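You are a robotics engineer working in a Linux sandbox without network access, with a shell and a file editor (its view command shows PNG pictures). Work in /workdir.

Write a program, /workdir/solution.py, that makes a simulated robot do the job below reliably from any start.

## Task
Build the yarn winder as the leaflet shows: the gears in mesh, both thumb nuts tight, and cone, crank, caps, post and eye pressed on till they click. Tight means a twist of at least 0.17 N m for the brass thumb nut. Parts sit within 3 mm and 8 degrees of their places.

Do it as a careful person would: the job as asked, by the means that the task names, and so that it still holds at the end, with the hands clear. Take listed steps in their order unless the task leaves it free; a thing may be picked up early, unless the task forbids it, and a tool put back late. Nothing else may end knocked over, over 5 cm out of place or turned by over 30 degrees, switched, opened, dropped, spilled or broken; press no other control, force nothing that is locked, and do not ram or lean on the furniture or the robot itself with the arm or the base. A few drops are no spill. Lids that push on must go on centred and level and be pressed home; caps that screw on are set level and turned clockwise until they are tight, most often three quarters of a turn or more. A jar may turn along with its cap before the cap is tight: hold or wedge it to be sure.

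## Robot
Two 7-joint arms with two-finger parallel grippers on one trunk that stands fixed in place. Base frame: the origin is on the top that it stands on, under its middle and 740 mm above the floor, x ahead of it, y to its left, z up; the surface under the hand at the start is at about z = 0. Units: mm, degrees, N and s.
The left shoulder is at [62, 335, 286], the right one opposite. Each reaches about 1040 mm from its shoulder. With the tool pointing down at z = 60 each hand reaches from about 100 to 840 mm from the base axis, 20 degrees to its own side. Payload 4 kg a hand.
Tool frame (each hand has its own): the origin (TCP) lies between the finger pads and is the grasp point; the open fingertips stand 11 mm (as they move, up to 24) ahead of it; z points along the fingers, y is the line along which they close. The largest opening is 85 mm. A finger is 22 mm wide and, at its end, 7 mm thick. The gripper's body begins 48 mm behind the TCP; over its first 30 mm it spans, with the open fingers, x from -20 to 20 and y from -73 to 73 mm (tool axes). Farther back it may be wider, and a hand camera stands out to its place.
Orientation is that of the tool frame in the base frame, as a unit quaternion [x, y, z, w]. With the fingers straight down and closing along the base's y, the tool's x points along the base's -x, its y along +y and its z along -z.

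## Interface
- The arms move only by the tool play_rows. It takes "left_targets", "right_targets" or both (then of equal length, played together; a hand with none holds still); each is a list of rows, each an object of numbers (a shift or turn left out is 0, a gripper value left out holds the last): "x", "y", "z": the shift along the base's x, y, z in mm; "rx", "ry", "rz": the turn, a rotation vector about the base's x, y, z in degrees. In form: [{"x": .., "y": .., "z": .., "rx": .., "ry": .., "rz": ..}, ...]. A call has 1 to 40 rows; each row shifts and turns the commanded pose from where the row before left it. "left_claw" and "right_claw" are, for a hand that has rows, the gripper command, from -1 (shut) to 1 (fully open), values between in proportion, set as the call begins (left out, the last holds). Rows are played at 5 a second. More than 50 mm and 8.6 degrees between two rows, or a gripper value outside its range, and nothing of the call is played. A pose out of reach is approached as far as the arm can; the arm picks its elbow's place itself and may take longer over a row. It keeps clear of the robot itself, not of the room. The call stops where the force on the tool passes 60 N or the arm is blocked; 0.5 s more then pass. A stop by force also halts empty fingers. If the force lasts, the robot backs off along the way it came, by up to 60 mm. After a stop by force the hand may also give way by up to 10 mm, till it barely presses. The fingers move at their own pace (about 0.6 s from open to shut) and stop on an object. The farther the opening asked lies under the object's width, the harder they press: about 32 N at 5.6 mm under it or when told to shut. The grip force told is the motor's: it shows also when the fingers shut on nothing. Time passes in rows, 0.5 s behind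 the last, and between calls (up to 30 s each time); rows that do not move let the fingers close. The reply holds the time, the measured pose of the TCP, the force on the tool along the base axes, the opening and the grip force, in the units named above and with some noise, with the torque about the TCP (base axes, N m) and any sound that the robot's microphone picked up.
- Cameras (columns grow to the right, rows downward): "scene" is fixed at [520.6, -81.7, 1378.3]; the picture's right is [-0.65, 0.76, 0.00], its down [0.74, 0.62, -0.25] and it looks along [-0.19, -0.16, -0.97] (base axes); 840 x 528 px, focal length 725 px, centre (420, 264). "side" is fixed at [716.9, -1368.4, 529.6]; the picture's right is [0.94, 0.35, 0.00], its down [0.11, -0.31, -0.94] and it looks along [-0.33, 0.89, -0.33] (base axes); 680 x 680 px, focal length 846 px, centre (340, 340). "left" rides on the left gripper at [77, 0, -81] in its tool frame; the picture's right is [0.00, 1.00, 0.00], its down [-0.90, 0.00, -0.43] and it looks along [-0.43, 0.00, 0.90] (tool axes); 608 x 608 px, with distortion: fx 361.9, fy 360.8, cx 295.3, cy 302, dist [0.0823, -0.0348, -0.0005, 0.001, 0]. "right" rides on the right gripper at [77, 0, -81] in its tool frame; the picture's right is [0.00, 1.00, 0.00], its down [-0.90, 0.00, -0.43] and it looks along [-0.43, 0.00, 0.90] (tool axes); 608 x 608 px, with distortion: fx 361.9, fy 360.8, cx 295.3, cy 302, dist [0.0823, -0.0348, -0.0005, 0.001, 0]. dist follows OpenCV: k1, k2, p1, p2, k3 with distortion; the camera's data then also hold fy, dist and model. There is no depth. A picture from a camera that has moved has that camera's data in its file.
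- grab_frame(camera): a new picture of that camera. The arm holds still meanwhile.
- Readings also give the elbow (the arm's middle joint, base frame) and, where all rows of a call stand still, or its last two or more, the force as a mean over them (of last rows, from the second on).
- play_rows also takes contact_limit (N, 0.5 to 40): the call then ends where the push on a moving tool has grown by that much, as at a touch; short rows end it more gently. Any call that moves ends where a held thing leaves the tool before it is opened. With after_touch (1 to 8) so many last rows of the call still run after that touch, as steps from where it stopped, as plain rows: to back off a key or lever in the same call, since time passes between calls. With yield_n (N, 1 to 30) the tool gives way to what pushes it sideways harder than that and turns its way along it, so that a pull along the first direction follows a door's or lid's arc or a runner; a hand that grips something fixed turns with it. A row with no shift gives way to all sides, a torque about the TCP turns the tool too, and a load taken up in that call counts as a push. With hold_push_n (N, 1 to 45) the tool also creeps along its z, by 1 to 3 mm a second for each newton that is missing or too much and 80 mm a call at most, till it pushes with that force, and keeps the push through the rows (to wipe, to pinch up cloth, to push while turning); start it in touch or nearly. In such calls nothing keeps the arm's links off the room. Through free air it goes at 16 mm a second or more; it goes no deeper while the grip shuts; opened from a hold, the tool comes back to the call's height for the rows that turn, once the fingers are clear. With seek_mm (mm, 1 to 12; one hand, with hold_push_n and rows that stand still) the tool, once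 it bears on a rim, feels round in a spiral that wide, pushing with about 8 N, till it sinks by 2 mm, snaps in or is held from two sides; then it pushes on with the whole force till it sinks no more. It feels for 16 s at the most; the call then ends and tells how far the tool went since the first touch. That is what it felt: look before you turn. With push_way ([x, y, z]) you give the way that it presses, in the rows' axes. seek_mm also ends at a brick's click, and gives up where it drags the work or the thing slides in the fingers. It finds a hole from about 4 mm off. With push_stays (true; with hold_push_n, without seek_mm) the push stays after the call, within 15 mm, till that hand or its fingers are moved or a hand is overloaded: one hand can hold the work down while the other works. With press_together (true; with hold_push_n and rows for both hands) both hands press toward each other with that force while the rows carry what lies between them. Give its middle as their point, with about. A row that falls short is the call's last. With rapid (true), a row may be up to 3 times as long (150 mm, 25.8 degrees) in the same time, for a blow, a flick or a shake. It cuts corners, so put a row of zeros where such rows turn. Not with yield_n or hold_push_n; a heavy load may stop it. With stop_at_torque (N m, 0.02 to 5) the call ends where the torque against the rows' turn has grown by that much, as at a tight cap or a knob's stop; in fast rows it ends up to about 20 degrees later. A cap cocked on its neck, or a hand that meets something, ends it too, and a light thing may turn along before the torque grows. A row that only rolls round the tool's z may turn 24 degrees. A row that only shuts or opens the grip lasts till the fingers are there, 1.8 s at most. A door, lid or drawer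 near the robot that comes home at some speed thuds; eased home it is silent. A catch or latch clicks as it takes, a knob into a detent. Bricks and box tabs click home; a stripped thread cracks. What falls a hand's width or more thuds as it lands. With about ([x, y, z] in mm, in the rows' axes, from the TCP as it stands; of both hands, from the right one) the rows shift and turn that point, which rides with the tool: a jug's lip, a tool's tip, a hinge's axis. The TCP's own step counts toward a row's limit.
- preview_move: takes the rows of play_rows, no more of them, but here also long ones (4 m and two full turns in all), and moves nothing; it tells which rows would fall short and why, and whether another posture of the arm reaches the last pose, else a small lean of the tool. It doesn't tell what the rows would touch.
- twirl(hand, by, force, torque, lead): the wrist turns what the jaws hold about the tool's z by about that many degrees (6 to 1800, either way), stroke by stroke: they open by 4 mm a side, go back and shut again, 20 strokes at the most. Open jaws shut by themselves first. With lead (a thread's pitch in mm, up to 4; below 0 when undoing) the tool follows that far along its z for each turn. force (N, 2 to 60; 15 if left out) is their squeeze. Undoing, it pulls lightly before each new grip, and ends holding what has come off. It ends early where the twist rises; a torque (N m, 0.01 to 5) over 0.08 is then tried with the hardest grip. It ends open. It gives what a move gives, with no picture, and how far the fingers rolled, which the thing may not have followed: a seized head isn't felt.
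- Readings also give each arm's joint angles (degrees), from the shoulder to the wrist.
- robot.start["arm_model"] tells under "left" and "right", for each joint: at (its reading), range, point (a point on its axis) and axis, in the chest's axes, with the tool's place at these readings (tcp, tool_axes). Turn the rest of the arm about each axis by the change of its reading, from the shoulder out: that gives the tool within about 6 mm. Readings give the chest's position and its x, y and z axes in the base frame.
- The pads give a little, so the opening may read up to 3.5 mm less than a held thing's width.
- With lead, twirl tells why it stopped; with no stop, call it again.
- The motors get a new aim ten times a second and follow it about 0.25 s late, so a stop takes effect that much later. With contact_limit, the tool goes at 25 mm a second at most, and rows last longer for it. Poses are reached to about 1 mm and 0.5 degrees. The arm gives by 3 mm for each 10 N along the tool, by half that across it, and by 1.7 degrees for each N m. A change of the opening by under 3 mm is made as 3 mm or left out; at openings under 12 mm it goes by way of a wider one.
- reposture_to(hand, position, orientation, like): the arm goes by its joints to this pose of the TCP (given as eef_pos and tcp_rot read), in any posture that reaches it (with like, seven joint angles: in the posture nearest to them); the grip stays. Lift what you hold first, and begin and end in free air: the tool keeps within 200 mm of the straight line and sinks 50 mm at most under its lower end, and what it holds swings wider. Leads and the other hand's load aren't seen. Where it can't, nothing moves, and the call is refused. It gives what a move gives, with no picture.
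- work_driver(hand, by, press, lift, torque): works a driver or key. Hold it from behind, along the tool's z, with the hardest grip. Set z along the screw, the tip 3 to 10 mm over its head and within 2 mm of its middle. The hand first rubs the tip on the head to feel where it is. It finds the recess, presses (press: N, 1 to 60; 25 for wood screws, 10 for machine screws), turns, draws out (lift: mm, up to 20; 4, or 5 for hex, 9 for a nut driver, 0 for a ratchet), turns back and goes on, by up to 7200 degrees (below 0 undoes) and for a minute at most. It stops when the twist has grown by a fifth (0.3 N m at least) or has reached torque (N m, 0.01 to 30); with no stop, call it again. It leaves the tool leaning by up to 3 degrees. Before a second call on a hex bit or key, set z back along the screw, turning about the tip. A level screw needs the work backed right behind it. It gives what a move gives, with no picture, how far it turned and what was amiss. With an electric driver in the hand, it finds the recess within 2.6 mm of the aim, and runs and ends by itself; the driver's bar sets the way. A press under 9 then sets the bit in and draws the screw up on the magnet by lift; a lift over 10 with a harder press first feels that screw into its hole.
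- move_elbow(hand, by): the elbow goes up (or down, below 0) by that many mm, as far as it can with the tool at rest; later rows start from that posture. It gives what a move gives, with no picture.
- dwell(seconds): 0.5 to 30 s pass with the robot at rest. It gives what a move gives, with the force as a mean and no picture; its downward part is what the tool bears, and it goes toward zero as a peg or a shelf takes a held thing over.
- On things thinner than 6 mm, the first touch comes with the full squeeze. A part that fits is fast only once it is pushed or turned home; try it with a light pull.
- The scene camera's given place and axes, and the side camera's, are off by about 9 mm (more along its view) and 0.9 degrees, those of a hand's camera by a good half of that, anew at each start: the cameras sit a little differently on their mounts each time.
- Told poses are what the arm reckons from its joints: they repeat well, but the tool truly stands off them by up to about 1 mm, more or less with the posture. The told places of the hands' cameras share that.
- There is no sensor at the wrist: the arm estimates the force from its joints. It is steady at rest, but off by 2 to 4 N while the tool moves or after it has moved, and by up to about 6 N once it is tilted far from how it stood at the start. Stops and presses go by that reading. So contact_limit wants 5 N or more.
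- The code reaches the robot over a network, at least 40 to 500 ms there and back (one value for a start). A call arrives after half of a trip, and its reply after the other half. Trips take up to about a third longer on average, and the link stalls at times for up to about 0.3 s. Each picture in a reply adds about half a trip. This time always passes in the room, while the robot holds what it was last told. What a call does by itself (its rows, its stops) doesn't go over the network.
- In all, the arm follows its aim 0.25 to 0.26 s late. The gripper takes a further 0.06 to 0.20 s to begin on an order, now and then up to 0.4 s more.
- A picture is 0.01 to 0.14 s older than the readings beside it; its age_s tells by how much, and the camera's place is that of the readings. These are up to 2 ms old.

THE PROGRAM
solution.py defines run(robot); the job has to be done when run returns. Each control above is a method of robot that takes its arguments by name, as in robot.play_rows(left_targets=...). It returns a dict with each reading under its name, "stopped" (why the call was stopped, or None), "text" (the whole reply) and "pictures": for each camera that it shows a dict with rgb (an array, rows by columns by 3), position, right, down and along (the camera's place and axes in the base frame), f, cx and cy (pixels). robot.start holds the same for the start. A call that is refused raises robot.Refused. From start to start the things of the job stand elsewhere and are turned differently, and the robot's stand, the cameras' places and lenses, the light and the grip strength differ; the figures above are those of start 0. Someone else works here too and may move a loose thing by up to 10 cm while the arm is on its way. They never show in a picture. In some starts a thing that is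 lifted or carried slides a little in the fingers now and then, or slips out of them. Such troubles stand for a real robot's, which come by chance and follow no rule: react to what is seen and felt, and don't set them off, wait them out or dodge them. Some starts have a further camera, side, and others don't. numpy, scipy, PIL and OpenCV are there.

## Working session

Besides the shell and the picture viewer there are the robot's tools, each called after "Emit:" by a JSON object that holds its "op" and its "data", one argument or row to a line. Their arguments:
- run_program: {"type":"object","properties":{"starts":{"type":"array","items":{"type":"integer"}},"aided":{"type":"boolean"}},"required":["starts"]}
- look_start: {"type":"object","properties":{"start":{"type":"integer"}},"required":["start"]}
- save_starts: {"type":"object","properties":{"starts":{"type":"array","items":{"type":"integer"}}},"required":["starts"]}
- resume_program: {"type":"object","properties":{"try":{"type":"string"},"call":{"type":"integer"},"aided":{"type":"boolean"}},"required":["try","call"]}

Start 0 reads:
time: 0.0
left_eef_pos: [452.9, 79.2, 328.5]
left_tcp_rot: [0.0, 1.0, 0.0, 0.0]
left_ft_force: [0.0, 0.0, 0.0]
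left_torque: [0.0, 0.0, 0.0]
left_gripper_width: 85.3
left_grip_force: 0.0
left_joint angles: [19.1, 23.0, -20.9, 75.1, 8.1, 83.2, 140.7]
left_elbow: [216.0, 282.1, 674.3]
right_eef_pos: [463.6, -385.3, 291.8]
right_tcp_rot: [0.001, 1.0, 0.0, 0.0]
right_ft_force: [0.0, 0.0, 0.0]
right_torque: [0.0, 0.0, 0.0]
right_gripper_width: 85.3
right_grip_force: 0.0
right_joint angles: [43.3, 28.5, 78.6, 93.9, -28.2, 81.1, -141.5]
right_elbow: [216.9, -196.0, 653.0]
chest position: [0.1, -0.0, 285.8]
chest axes: [[1.0, 0.0, 0.0], [0.0, 1.0, 0.0], [0.0, 0.0, 1.0]]
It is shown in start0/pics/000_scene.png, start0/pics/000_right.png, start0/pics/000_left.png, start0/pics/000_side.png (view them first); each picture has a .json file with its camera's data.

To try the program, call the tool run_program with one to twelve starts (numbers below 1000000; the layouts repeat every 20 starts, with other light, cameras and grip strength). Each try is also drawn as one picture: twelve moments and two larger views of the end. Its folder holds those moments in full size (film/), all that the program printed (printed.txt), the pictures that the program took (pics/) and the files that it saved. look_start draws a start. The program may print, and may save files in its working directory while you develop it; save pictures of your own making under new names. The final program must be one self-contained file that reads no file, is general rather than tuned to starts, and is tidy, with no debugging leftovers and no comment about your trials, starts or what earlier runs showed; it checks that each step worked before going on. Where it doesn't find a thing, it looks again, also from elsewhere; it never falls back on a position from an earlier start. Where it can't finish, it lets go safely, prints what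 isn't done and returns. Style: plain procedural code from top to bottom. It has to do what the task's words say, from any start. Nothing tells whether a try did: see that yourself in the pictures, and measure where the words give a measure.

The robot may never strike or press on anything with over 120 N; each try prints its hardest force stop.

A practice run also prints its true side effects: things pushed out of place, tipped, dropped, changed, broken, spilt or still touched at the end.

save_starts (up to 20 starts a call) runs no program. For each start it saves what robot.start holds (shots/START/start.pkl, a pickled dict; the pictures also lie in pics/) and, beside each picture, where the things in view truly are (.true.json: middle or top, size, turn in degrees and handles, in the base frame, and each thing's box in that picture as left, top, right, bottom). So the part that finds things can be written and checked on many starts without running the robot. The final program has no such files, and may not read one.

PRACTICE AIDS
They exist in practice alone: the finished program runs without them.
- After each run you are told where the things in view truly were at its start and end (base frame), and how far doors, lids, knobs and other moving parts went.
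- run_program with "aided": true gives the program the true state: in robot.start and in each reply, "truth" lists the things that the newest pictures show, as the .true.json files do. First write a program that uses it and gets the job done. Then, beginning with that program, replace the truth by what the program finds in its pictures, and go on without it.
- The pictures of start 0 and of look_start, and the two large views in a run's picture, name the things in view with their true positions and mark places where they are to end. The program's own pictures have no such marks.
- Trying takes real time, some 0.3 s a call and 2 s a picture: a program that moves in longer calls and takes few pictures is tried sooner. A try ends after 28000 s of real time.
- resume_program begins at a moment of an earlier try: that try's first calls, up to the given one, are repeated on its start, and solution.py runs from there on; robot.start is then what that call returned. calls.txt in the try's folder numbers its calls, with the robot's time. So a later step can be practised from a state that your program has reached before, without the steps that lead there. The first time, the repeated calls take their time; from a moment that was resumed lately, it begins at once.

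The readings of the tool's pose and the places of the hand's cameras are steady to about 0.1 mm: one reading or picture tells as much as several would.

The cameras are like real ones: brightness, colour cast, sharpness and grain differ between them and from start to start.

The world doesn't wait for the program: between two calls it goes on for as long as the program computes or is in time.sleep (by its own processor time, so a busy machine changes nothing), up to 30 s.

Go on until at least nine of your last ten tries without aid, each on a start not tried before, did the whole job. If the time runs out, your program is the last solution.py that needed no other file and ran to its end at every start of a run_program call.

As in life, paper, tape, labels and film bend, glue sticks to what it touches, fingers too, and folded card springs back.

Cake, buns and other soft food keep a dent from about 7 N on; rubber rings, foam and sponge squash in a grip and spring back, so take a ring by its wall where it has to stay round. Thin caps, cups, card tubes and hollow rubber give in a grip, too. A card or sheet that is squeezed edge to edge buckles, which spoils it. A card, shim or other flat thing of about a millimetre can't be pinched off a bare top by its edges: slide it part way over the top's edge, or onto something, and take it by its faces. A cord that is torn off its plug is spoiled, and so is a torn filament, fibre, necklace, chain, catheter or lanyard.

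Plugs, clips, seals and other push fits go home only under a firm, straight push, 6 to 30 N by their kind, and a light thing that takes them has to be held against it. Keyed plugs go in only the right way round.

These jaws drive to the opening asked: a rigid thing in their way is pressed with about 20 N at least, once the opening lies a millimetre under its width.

```bash
cd /workdir; ls -laR . | head -50; cat start0/pics/*.json; nproc; free -g; python3 -c "import cv2, numpy, scipy; print(cv2.__version__, numpy.__version__, scipy.__version__)"
```

```text
.:
total 16
drwxr-xr-x  4 agent agent 4096 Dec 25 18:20 .
drwxr-xr-x 22 root  root  4096 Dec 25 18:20 ..
drwxr-xr-x  2 agent agent 4096 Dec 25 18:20 pics
drwxr-xr-x  3 agent agent 4096 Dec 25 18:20 start0

./pics:
total 8
drwxr-xr-x 2 agent agent 4096 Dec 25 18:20 .
drwxr-xr-x 4 agent agent 4096 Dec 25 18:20 ..

./start0:
total 12
drwxr-xr-x 3 agent agent 4096 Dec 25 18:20 .
drwxr-xr-x 4 agent agent 4096 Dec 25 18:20 ..
drwxr-xr-x 2 agent agent 4096 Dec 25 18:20 pics

./start0/pics:
total 2252
drwxr-xr-x 2 agent agent   4096 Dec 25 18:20 .
drwxr-xr-x 3 agent agent   4096 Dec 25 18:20 ..
-rw-r--r-- 1 agent agent    270 Jan  1  1970 000_left.json
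-rw-r--r-- 1 agent agent 574306 Jan  1  1970 000_left.png
-rw-r--r-- 1 agent agent    271 Jan  1  1970 000_right.json
-rw-r--r-- 1 agent agent 473518 Jan  1  1970 000_right.png
-rw-r--r-- 1 agent agent    194 Jan  1  1970 000_scene.json
-rw-r--r-- 1 agent agent 523660 Jan  1  1970 000_scene.png
-rw-r--r-- 1 agent agent    195 Jan  1  1970 000_side.json
-rw-r--r-- 1 agent agent 703501 Jan  1  1970 000_side.png
{"position": [374.8, 78.0, 408.8], "right": [-0.0002, 1.0, 0.0009], "down": [0.9024, -0.0002, 0.4309], "along": [0.4309, 0.0009, -0.9024], "f": 361.9, "cx": 295.3, "cy": 302.0, "fy": 360.8, "dist": [0.0823, -0.0348, -0.0005, 0.001, 0], "model": "radial", "age_s": 0.029}{"position": [386.3, -385.4, 372.8], "right": [0.0007, 1.0, 0.0013], "down": [0.9023, -0.0013, 0.4312], "along": [0.4312, 0.0008, -0.9023], "f": 361.9, "cx": 295.3, "cy": 302.0, "fy": 360.8, "dist": [0.0823, -0.0348, -0.0005, 0.001, 0], "model": "radial", "age_s": 0.048}{"position": [520.6, -81.7, 1378.3], "right": [-0.6453, 0.764, 0.0], "down": [0.7398, 0.6248, -0.2496], "along": [-0.1907, -0.161, -0.9684], "f": 725.3, "cx": 420.0, "cy": 264.0, "age_s": 0.023}{"position": [716.9, -1368.4, 529.6], "right": [0.9382, 0.346, 0.0], "down": [0.1148, -0.3112, -0.9434], "along": [-0.3264, 0.8851, -0.3317], "f": 846.5, "cx": 340.0, "cy": 340.0, "age_s": 0.025}2
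               total        used        free      shared  buff/cache   available
Mem:               3           0           3           0           0           3
Swap:              0           0           0
4.12.0 2.3.5 1.16.1
```

View /workdir/start0/pics/000_scene.png

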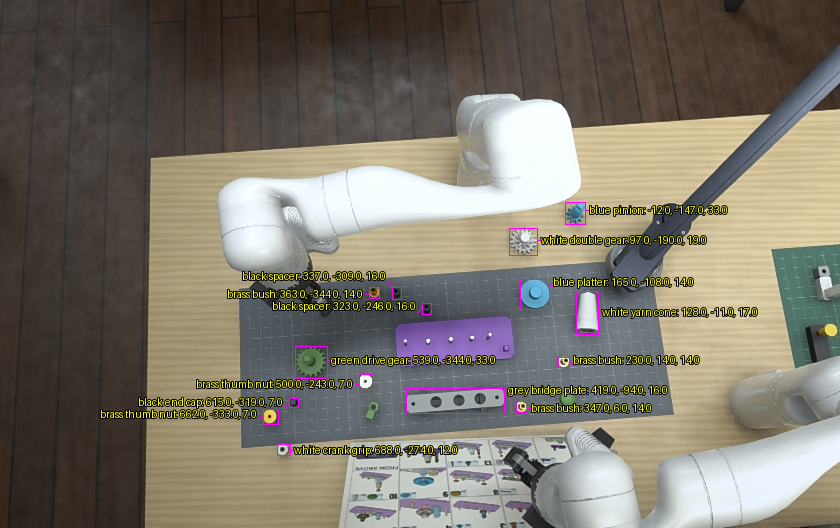

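View /workdir/start0/pics/000_right.png

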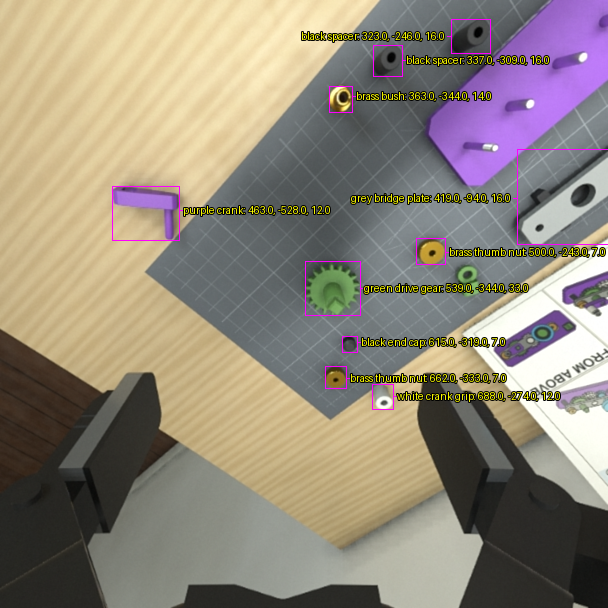

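View /workdir/start0/pics/000_left.png

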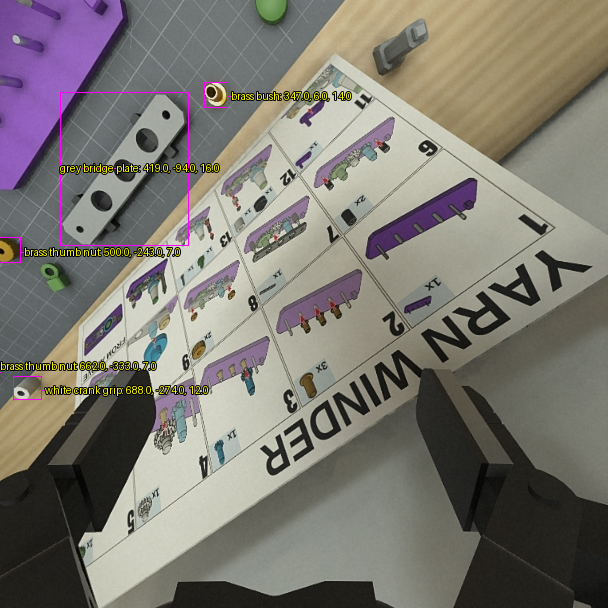

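View /workdir/start0/pics/000_side.png

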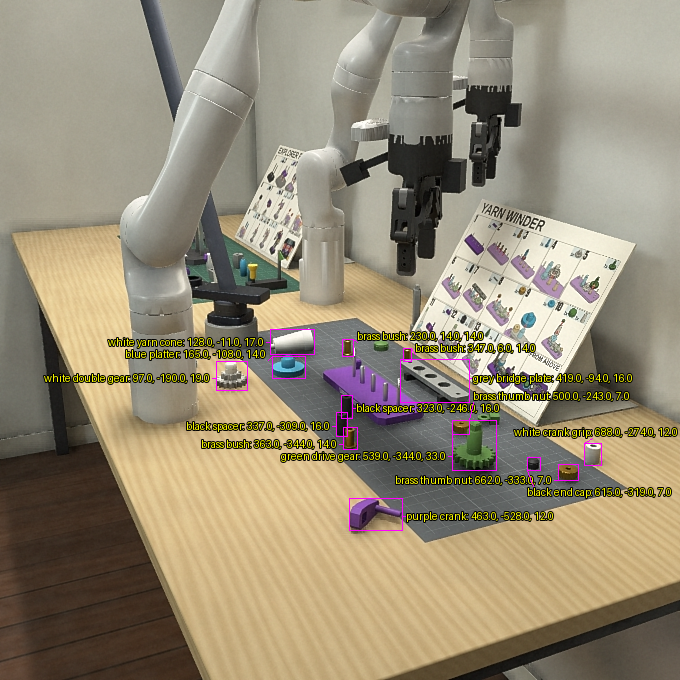

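Emit:
{"op": "save_starts", "data": {
  "starts": [0,1,2,3,4,5,6,7,8,9,10,11,12,13,14,15,16,17,18,19]
}}

```text
shots/0: start.pkl, pics/000_scene.true.json, pics/000_right.true.json, pics/000_left.true.json, pics/000_side.true.json
shots/1: start.pkl, pics/000_scene.true.json, pics/000_right.true.json, pics/000_left.true.json, pics/000_side.true.json
shots/2: start.pkl, pics/000_scene.true.json, pics/000_right.true.json, pics/000_left.true.json, pics/000_side.true.json
shots/3: start.pkl, pics/000_scene.true.json, pics/000_right.true.json, pics/000_left.true.json, pics/000_side.true.json
shots/4: start.pkl, pics/000_scene.true.json, pics/000_right.true.json, pics/000_left.true.json, pics/000_side.true.json
shots/5: start.pkl, pics/000_scene.true.json, pics/000_right.true.json, pics/000_left.true.json, pics/000_side.true.json
shots/6: start.pkl, pics/000_scene.true.json, pics/000_right.true.json, pics/000_left.true.json, pics/000_side.true.json
shots/7: start.pkl, pics/000_scene.true.json, pics/000_right.true.json, pics/000_left.true.json, pics/000_side.true.json
shots/8: start.pkl, pics/000_scene.true.json, pics/000_right.true.json, pics/000_left.true.json, pics/000_side.true.json
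shots/9: start.pkl, pics/000_scene.true.json, pics/000_right.true.json, pics/000_left.true.json, pics/000_side.true.json
shots/10: start.pkl, pics/000_scene.true.json, pics/000_right.true.json, pics/000_left.true.json, pics/000_side.true.json
shots/11: start.pkl, pics/000_scene.true.json, pics/000_right.true.json, pics/000_left.true.json, pics/000_side.true.json
shots/12: start.pkl, pics/000_scene.true.json, pics/000_right.true.json, pics/000_left.true.json, pics/000_side.true.json
shots/13: start.pkl, pics/000_scene.true.json, pics/000_right.true.json, pics/000_left.true.json, pics/000_side.true.json
shots/14: start.pkl, pics/000_scene.true.json, pics/000_right.true.json, pics/000_left.true.json, pics/000_side.true.json
shots/15: start.pkl, pics/000_scene.true.json, pics/000_right.true.json, pics/000_left.true.json, pics/000_side.true.json
shots/16: start.pkl, pics/000_scene.true.json, pics/000_right.true.json, pics/000_left.true.json, pics/000_side.true.json
shots/17: start.pkl, pics/000_scene.true.json, pics/000_right.true.json, pics/000_left.true.json, pics/000_side.true.json
shots/18: start.pkl, pics/000_scene.true.json, pics/000_right.true.json, pics/000_left.true.json, pics/000_side.true.json
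shots/19: start.pkl, pics/000_scene.true.json, pics/000_right.true.json, pics/000_left.true.json, pics/000_side.true.json
```

```bash
cd /workdir; ls shots/0 shots/0/pics; for f in shots/0/pics/*.true.json; do echo $f; cat $f; echo; done; python3 -c "
import pickle
s=pickle.load(open('shots/0/start.pkl','rb'))
for k,v in s.items():
    if k!='pictures': print(k,v)
for k,v in s['pictures'].items():
    print(k,{a:(b if a!='rgb' else b.shape) for a,b in v.items()})
"
```

```text
shots/0:
pics
start.pkl

shots/0/pics:
000_left.json
000_left.png
000_left.true.json
000_right.json
000_right.png
000_right.true.json
000_scene.json
000_scene.png
000_scene.true.json
000_side.json
000_side.png
000_side.true.json
shots/0/pics/000_left.true.json
{"time_s": 0.0, "things": [{"name": "brass bush", "centre": [347.0, 6.0, 14.0], "size": [20.0, 20.0, 27.0], "yaw": -51.0, "tilt": 0, "foot_top_z": [0.0, 27.0], "box": [204, 82, 227, 107]}, {"name": "brass bush", "centre": [363.0, -344.0, 14.0], "size": [20.0, 20.0, 27.0], "yaw": 101.0, "tilt": 0, "foot_top_z": [0.0, 27.0]}, {"name": "brass bush", "centre": [230.0, 14.0, 14.0], "size": [20.0, 20.0, 27.0], "yaw": -82.0, "tilt": 0, "foot_top_z": [0.0, 27.0]}, {"name": "blue pinion", "centre": [-12.0, -147.0, 33.0], "size": [34.0, 35.0, 65.0], "yaw": 175.0, "tilt": 0, "foot_top_z": [0.0, 65.0]}, {"name": "white double gear", "centre": [97.0, -190.0, 19.0], "size": [53.0, 53.0, 37.0], "yaw": -158.0, "tilt": 0, "foot_top_z": [0.0, 37.0]}, {"name": "green drive gear", "centre": [539.0, -344.0, 33.0], "size": [59.0, 58.0, 65.0], "yaw": 144.0, "tilt": 0, "foot_top_z": [0.0, 65.0]}, {"name": "black spacer", "centre": [323.0, -246.0, 16.0], "size": [16.0, 16.0, 32.0], "yaw": -54.0, "tilt": 0, "foot_top_z": [0.0, 32.0]}, {"name": "black spacer", "centre":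 [337.0, -309.0, 16.0], "size": [16.0, 16.0, 32.0], "yaw": -49.0, "tilt": 0, "foot_top_z": [0.0, 32.0]}, {"name": "grey bridge plate", "centre": [419.0, -94.0, 16.0], "size": [180.0, 32.0, 8.0], "yaw": -45.0, "tilt": 0, "foot_top_z": [12.0, 20.0], "box": [60, 92, 188, 245]}, {"name": "white crank grip", "centre": [688.0, -274.0, 12.0], "size": [20.0, 20.0, 24.0], "yaw": -165.0, "tilt": 0, "foot_top_z": [0.0, 24.0], "box": [13, 376, 41, 399]}, {"name": "blue platter", "centre": [165.0, -108.0, 14.0], "size": [56.0, 56.0, 27.0], "yaw": 43.0, "tilt": 0, "foot_top_z": [0.0, 27.0]}, {"name": "brass thumb nut", "centre": [500.0, -243.0, 7.0], "size": [25.0, 25.0, 14.0], "yaw": 120.0, "tilt": 0, "foot_top_z": [0.0, 14.0], "box": [-11, 237, 20, 262]}, {"name": "brass thumb nut", "centre": [662.0, -333.0, 7.0], "size": [25.0, 25.0, 14.0], "yaw": 62.0, "tilt": 0, "foot_top_z": [0.0, 14.0], "box": [-18, 362, -11, 378]}, {"name": "purple crank", "centre": [463.0, -528.0, 12.0], "size": [56.0, 26.0, 45.0], "yaw": 83.0, "tilt": 90, "foot_top_z": [-5.0, 29.0]}, {"name": "black end cap", "centre": [615.0, -319.0, 7.0], "size": [16.0, 16.0, 13.0], "yaw": 58.0, "tilt": 0, "foot_top_z": [0.0, 13.0]}, {"name": "white yarn cone", "centre": [128.0, -11.0, 17.0], "size": [42.0, 42.0, 78.0], "yaw": -145.0, "tilt": 96, "foot_top_z": [-8.0, 42.0]}]}
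shots/0/pics/000_right.true.json
{"time_s": 0.0, "things": [{"name": "brass bush", "centre": [347.0, 6.0, 14.0], "size": [20.0, 20.0, 27.0], "yaw": -51.0, "tilt": 0, "foot_top_z": [0.0, 27.0]}, {"name": "brass bush", "centre": [363.0, -344.0, 14.0], "size": [20.0, 20.0, 27.0], "yaw": 101.0, "tilt": 0, "foot_top_z": [0.0, 27.0], "box": [329, 86, 352, 112]}, {"name": "brass bush", "centre": [230.0, 14.0, 14.0], "size": [20.0, 20.0, 27.0], "yaw": -82.0, "tilt": 0, "foot_top_z": [0.0, 27.0]}, {"name": "blue pinion", "centre": [-12.0, -147.0, 33.0], "size": [34.0, 35.0, 65.0], "yaw": 175.0, "tilt": 0, "foot_top_z": [0.0, 65.0]}, {"name": "white double gear", "centre": [97.0, -190.0, 19.0], "size": [53.0, 53.0, 37.0], "yaw": -158.0, "tilt": 0, "foot_top_z": [0.0, 37.0]}, {"name": "green drive gear", "centre": [539.0, -344.0, 33.0], "size": [59.0, 58.0, 65.0], "yaw": 144.0, "tilt": 0, "foot_top_z": [0.0, 65.0], "box": [305, 261, 360, 315]}, {"name": "black spacer", "centre": [323.0, -246.0, 16.0], "size": [16.0, 16.0, 32.0], "yaw": -54.0, "tilt": 0, "foot_top_z": [0.0, 32.0], "box": [451, 19, 490, 53]}, {"name": "black spacer", "centre": [337.0, -309.0, 16.0], "size": [16.0, 16.0, 32.0], "yaw": -49.0, "tilt": 0, "foot_top_z": [0.0, 32.0], "box": [373, 45, 402, 76]}, {"name": "grey bridge plate", "centre": [419.0, -94.0, 16.0], "size": [180.0, 32.0, 8.0], "yaw": -45.0, "tilt": 0, "foot_top_z": [12.0, 20.0], "box": [517, 149, 611, 244]}, {"name": "white crank grip", "centre": [688.0, -274.0, 12.0], "size": [20.0, 20.0, 24.0], "yaw": -165.0, "tilt": 0, "foot_top_z": [0.0, 24.0], "box": [372, 384, 393, 409]}, {"name": "blue platter", "centre": [165.0, -108.0, 14.0], "size": [56.0, 56.0, 27.0], "yaw": 43.0, "tilt": 0, "foot_top_z": [0.0, 27.0]}, {"name": "brass thumb nut", "centre":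 [500.0, -243.0, 7.0], "size": [25.0, 25.0, 14.0], "yaw": 120.0, "tilt": 0, "foot_top_z": [0.0, 14.0], "box": [416, 238, 445, 264]}, {"name": "brass thumb nut", "centre": [662.0, -333.0, 7.0], "size": [25.0, 25.0, 14.0], "yaw": 62.0, "tilt": 0, "foot_top_z": [0.0, 14.0], "box": [325, 366, 346, 388]}, {"name": "purple crank", "centre": [463.0, -528.0, 12.0], "size": [56.0, 26.0, 45.0], "yaw": 83.0, "tilt": 90, "foot_top_z": [-5.0, 29.0], "box": [112, 186, 179, 240]}, {"name": "black end cap", "centre": [615.0, -319.0, 7.0], "size": [16.0, 16.0, 13.0], "yaw": 58.0, "tilt": 0, "foot_top_z": [0.0, 13.0], "box": [342, 336, 357, 352]}, {"name": "white yarn cone", "centre": [128.0, -11.0, 17.0], "size": [42.0, 42.0, 78.0], "yaw": -145.0, "tilt": 96, "foot_top_z": [-8.0, 42.0]}]}
shots/0/pics/000_scene.true.json
{"time_s": 0.0, "things": [{"name": "brass bush", "centre": [347.0, 6.0, 14.0], "size": [20.0, 20.0, 27.0], "yaw": -51.0, "tilt": 0, "foot_top_z": [0.0, 27.0], "box": [516, 401, 527, 412]}, {"name": "brass bush", "centre": [363.0, -344.0, 14.0], "size": [20.0, 20.0, 27.0], "yaw": 101.0, "tilt": 0, "foot_top_z": [0.0, 27.0], "box": [369, 287, 379, 298]}, {"name": "brass bush", "centre": [230.0, 14.0, 14.0], "size": [20.0, 20.0, 27.0], "yaw": -82.0, "tilt": 0, "foot_top_z": [0.0, 27.0], "box": [558, 357, 569, 367]}, {"name": "blue pinion", "centre": [-12.0, -147.0, 33.0], "size": [34.0, 35.0, 65.0], "yaw": 175.0, "tilt": 0, "foot_top_z": [0.0, 65.0], "box": [565, 202, 585, 224]}, {"name": "white double gear", "centre": [97.0, -190.0, 19.0], "size": [53.0, 53.0, 37.0], "yaw": -158.0, "tilt": 0, "foot_top_z": [0.0, 37.0], "box": [509, 228, 537, 255]}, {"name": "green drive gear", "centre": [539.0, -344.0, 33.0], "size": [59.0, 58.0, 65.0], "yaw": 144.0, "tilt": 0, "foot_top_z":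 [0.0, 65.0], "box": [295, 346, 327, 378]}, {"name": "black spacer", "centre": [323.0, -246.0, 16.0], "size": [16.0, 16.0, 32.0], "yaw": -54.0, "tilt": 0, "foot_top_z": [0.0, 32.0], "box": [422, 303, 431, 314]}, {"name": "black spacer", "centre": [337.0, -309.0, 16.0], "size": [16.0, 16.0, 32.0], "yaw": -49.0, "tilt": 0, "foot_top_z": [0.0, 32.0], "box": [392, 287, 401, 299]}, {"name": "grey bridge plate", "centre": [419.0, -94.0, 16.0], "size": [180.0, 32.0, 8.0], "yaw": -45.0, "tilt": 0, "foot_top_z": [12.0, 20.0], "box": [406, 388, 504, 413]}, {"name": "white crank grip", "centre": [688.0, -274.0, 12.0], "size": [20.0, 20.0, 24.0], "yaw": -165.0, "tilt": 0, "foot_top_z": [0.0, 24.0], "box": [277, 444, 290, 455]}, {"name": "blue platter", "centre": [165.0, -108.0, 14.0], "size": [56.0, 56.0, 27.0], "yaw": 43.0, "tilt": 0, "foot_top_z": [0.0, 27.0], "box": [520, 279, 549, 309]}, {"name": "brass thumb nut", "centre": [500.0, -243.0, 7.0], "size": [25.0, 25.0, 14.0], "yaw": 120.0, "tilt": 0, "foot_top_z": [0.0, 14.0], "box": [359, 374, 373, 389]}, {"name": "brass thumb nut", "centre": [662.0, -333.0, 7.0], "size": [25.0, 25.0, 14.0], "yaw": 62.0, "tilt": 0, "foot_top_z": [0.0, 14.0], "box": [263, 409, 278, 424]}, {"name": "purple crank", "centre": [463.0, -528.0, 12.0], "size": [56.0, 26.0, 45.0], "yaw": 83.0, "tilt": 90, "foot_top_z": [-5.0, 29.0]}, {"name": "black end cap", "centre": [615.0, -319.0, 7.0], "size": [16.0, 16.0, 13.0], "yaw": 58.0, "tilt": 0, "foot_top_z": [0.0, 13.0], "box": [289, 398, 298, 407]}, {"name": "white yarn cone", "centre": [128.0, -11.0, 17.0], "size": [42.0, 42.0, 78.0], "yaw": -145.0, "tilt": 96, "foot_top_z": [-8.0, 42.0], "box": [576, 291, 598, 334]}]}
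shots/0/pics/000_side.true.json
{"time_s": 0.0, "things": [{"name": "brass bush", "centre": [347.0, 6.0, 14.0], "size": [20.0, 20.0, 27.0], "yaw": -51.0, "tilt": 0, "foot_top_z": [0.0, 27.0], "box": [403, 348, 411, 361]}, {"name": "brass bush", "centre": [363.0, -344.0, 14.0], "size": [20.0, 20.0, 27.0], "yaw": 101.0, "tilt": 0, "foot_top_z": [0.0, 27.0], "box": [343, 427, 357, 449]}, {"name": "brass bush", "centre": [230.0, 14.0, 14.0], "size": [20.0, 20.0, 27.0], "yaw": -82.0, "tilt": 0, "foot_top_z": [0.0, 27.0], "box": [342, 339, 353, 356]}, {"name": "blue pinion", "centre": [-12.0, -147.0, 33.0], "size": [34.0, 35.0, 65.0], "yaw": 175.0, "tilt": 0, "foot_top_z": [0.0, 65.0]}, {"name": "white double gear", "centre": [97.0, -190.0, 19.0], "size": [53.0, 53.0, 37.0], "yaw": -158.0, "tilt": 0, "foot_top_z": [0.0, 37.0], "box": [216, 361, 247, 390]}, {"name": "green drive gear", "centre": [539.0, -344.0, 33.0], "size": [59.0, 58.0, 65.0], "yaw": 144.0, "tilt": 0, "foot_top_z": [0.0, 65.0], "box": [452, 420, 496, 470]}, {"name": "black spacer", "centre": [323.0, -246.0, 16.0], "size": [16.0, 16.0, 32.0], "yaw": -54.0, "tilt": 0, "foot_top_z": [0.0, 32.0], "box": [341, 395, 352, 418]}, {"name": "black spacer", "centre": [337.0, -309.0, 16.0], "size": [16.0, 16.0, 32.0], "yaw": -49.0, "tilt": 0, "foot_top_z": [0.0, 32.0], "box": [336, 412, 347, 436]}, {"name": "grey bridge plate", "centre": [419.0, -94.0, 16.0], "size": [180.0, 32.0, 8.0], "yaw": -45.0, "tilt": 0, "foot_top_z": [12.0, 20.0], "box": [400, 359, 469, 402]}, {"name": "white crank grip", "centre": [688.0, -274.0, 12.0], "size": [20.0, 20.0, 24.0], "yaw": -165.0, "tilt": 0, "foot_top_z": [0.0, 24.0], "box": [584, 443, 601, 465]}, {"name": "blue platter", "centre": [165.0, -108.0, 14.0], "size": [56.0, 56.0, 27.0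], "yaw": 43.0, "tilt": 0, "foot_top_z": [0.0, 27.0], "box": [272, 356, 305, 378]}, {"name": "brass thumb nut", "centre": [500.0, -243.0, 7.0], "size": [25.0, 25.0, 14.0], "yaw": 120.0, "tilt": 0, "foot_top_z": [0.0, 14.0], "box": [452, 420, 469, 434]}, {"name": "brass thumb nut", "centre": [662.0, -333.0, 7.0], "size": [25.0, 25.0, 14.0], "yaw": 62.0, "tilt": 0, "foot_top_z": [0.0, 14.0], "box": [558, 464, 578, 480]}, {"name": "purple crank", "centre": [463.0, -528.0, 12.0], "size": [56.0, 26.0, 45.0], "yaw": 83.0, "tilt": 90, "foot_top_z": [-5.0, 29.0], "box": [349, 498, 402, 530]}, {"name": "black end cap", "centre": [615.0, -319.0, 7.0], "size": [16.0, 16.0, 13.0], "yaw": 58.0, "tilt": 0, "foot_top_z": [0.0, 13.0], "box": [527, 457, 540, 470]}, {"name": "white yarn cone", "centre": [128.0, -11.0, 17.0], "size": [42.0, 42.0, 78.0], "yaw": -145.0, "tilt": 96, "foot_top_z": [-8.0, 42.0], "box": [270, 329, 314, 354]}]}
stopped None
text time: 0.0
left_eef_pos: [452.9, 79.2, 328.5]
left_tcp_rot: [0.0, 1.0, 0.0, 0.0]
left_ft_force: [0.0, 0.0, 0.0]
left_torque: [0.0, 0.0, 0.0]
left_gripper_width: 85.3
left_grip_force: 0.0
left_joint angles: [19.1, 23.0, -20.9, 75.1, 8.1, 83.2, 140.7]
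left_elbow: [216.0, 282.1, 674.3]
right_eef_pos: [463.6, -385.3, 291.8]
right_tcp_rot: [0.001, 1.0, 0.0, 0.0]
right_ft_force: [0.0, 0.0, 0.0]
right_torque: [0.0, 0.0, 0.0]
right_gripper_width: 85.3
right_grip_force: 0.0
right_joint angles: [43.3, 28.5, 78.6, 93.9, -28.2, 81.1, -141.5]
right_elbow: [216.9, -196.0, 653.0]
chest position: [0.1, -0.0, 285.8]
chest axes: [[1.0, 0.0, 0.0], [0.0, 1.0, 0.0], [0.0, 0.0, 1.0]]
time 0.0
left_eef_pos [452.9, 79.2, 328.5]
left_tcp_rot [0.0, 1.0, 0.0, 0.0]
left_ft_force [0.0, 0.0, 0.0]
left_torque [0.0, 0.0, 0.0]
left_gripper_width 85.3
left_grip_force 0.0
left_joint angles [19.1, 23.0, -20.9, 75.1, 8.1, 83.2, 140.7]
left_elbow [216.0, 282.1, 674.3]
right_eef_pos [463.6, -385.3, 291.8]
right_tcp_rot [0.001, 1.0, 0.0, 0.0]
right_ft_force [0.0, 0.0, 0.0]
right_torque [0.0, 0.0, 0.0]
right_gripper_width 85.3
right_grip_force 0.0
right_joint angles [43.3, 28.5, 78.6, 93.9, -28.2, 81.1, -141.5]
right_elbow [216.9, -196.0, 653.0]
chest position [0.1, -0.0, 285.8]
chest axes [[1.0, 0.0, 0.0], [0.0, 1.0, 0.0], [0.0, 0.0, 1.0]]
arm_model {'left': {'at': [19.06, 23.05, -20.87, 75.15, 8.06, 83.23, 140.67], 'range': [[-175.0, 175.0], [-126.0, 126.0], [-175.0, 175.0], [2.0, 145.0], [-175.0, 175.0], [-117.0, 117.0], [-175.0, 175.0]], 'point': [[60.0, 330.0, -128.3], [61.8, 335.1, 0.0], [141.7, 314.2, 193.6], [215.6, 282.4, 388.1], [371.7, 146.2, 364.5], [453.0, 79.3, 352.0], [452.9, 79.2, 184.5]], 'axis': [[0.0, 0.0, -1.0], [0.3266, 0.9452, 0.0], [0.37, -0.1279, 0.9202], [0.615, 0.7761, -0.1394], [0.7679, -0.6296, -0.1177], [0.634, 0.7733, -0.0001], [0.0001, -0.0002, -1.0]], 'slides': [False, False, False, False, False, False, False], 'tcp': [452.9, 79.1, 42.5], 'tool_axes': [[-1.0, 0.0003, -0.0001], [0.0003, 1.0, -0.0002], [0.0001, -0.0002, -1.0]]},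 'right': {'at': [43.25, 28.46, 78.62, 93.94, -28.24, 81.11, -141.47], 'range': [[-175.0, 175.0], [-126.0, 126.0], [-175.0, 175.0], [2.0, 145.0], [-175.0, 175.0], [-117.0, 117.0], [-175.0, 175.0]], 'point': [[60.0, -330.0, -128.3], [63.7, -333.9, 0.0], [141.1, -269.9, 185.0], [217.2, -196.5, 367.0], [381.3, -320.2, 331.8], [463.3, -385.4, 315.5], [463.4, -385.2, 148.0]], 'axis': [[0.0, 0.0, 1.0], [-0.6852, 0.7283, 0.0], [-0.3471, -0.3265, -0.8792], [0.4926, 0.7343, -0.4672], [-0.7723, 0.6162, 0.1543], [0.6238, 0.7816, 0.0004], [-0.0005, -0.0002, 1.0]], 'slides': [False, False, False, False, False, False, False], 'tcp': [463.5, -385.2, 6.0], 'tool_axes': [[-1.0, 0.001, -0.0005], [0.001, 1.0, 0.0002], [0.0005, 0.0002, -1.0]]}}
scene {'position': array([ 520.6,  -81.7, 1378.3]), 'right': array([-0.6453,  0.764 ,  0.    ]), 'down': array([ 0.7398,  0.6248, -0.2496]), 'along': array([-0.1907, -0.161 , -0.9684]), 'f': 725.3, 'cx': 420.0, 'cy': 264.0, 'age_s': 0.023, 'rgb': (528, 840, 3)}
right {'position': array([ 386.3, -385.4,  372.8]), 'right': array([7.0e-04, 1.0e+00, 1.3e-03]), 'down': array([ 0.9023, -0.0013,  0.4312]), 'along': array([ 4.312e-01,  8.000e-04, -9.023e-01]), 'f': 361.9, 'cx': 295.3, 'cy': 302.0, 'fy': 360.8, 'dist': array([ 0.0823, -0.0348, -0.0005,  0.001 ,  0.    ]), 'model': 'radial', 'age_s': 0.048, 'rgb': (608, 608, 3)}
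left {'position': array([374.8,  78. , 408.8]), 'right': array([-2.e-04,  1.e+00,  9.e-04]), 'down': array([ 9.024e-01, -2.000e-04,  4.309e-01]), 'along': array([ 4.309e-01,  9.000e-04, -9.024e-01]), 'f': 361.9, 'cx': 295.3, 'cy': 302.0, 'fy': 360.8, 'dist': array([ 0.0823, -0.0348, -0.0005,  0.001 ,  0.    ]), 'model': 'radial', 'age_s': 0.029, 'rgb': (608, 608, 3)}
side {'position': array([  716.9, -1368.4,   529.6]), 'right': array([0.9382, 0.346 , 0.    ]), 'down': array([ 0.1148, -0.3112, -0.9434]), 'along': array([-0.3264,  0.8851, -0.3317]), 'f': 846.5, 'cx': 340.0, 'cy': 340.0, 'age_s': 0.025, 'rgb': (680, 680, 3)}
```

```bash
cd /workdir; mkdir -p v; python3 -c "
from PIL import Image
import os
for cam,sz in (('scene',(840,528)),('side',(680,680))):
    for b in range(0,20,4):
        W,H=sz
        im=Image.new('RGB',(W*2,H*2))
        for i in range(4):
            p=f'shots/{b+i}/pics/000_{cam}.png'
            if os.path.exists(p): im.paste(Image.open(p),((i%2)*W,(i//2)*H))
        im.save(f'v/{cam}_{b}.png')
"; ls shots/*/pics/000_side.png | wc -l
```

```text
20
```

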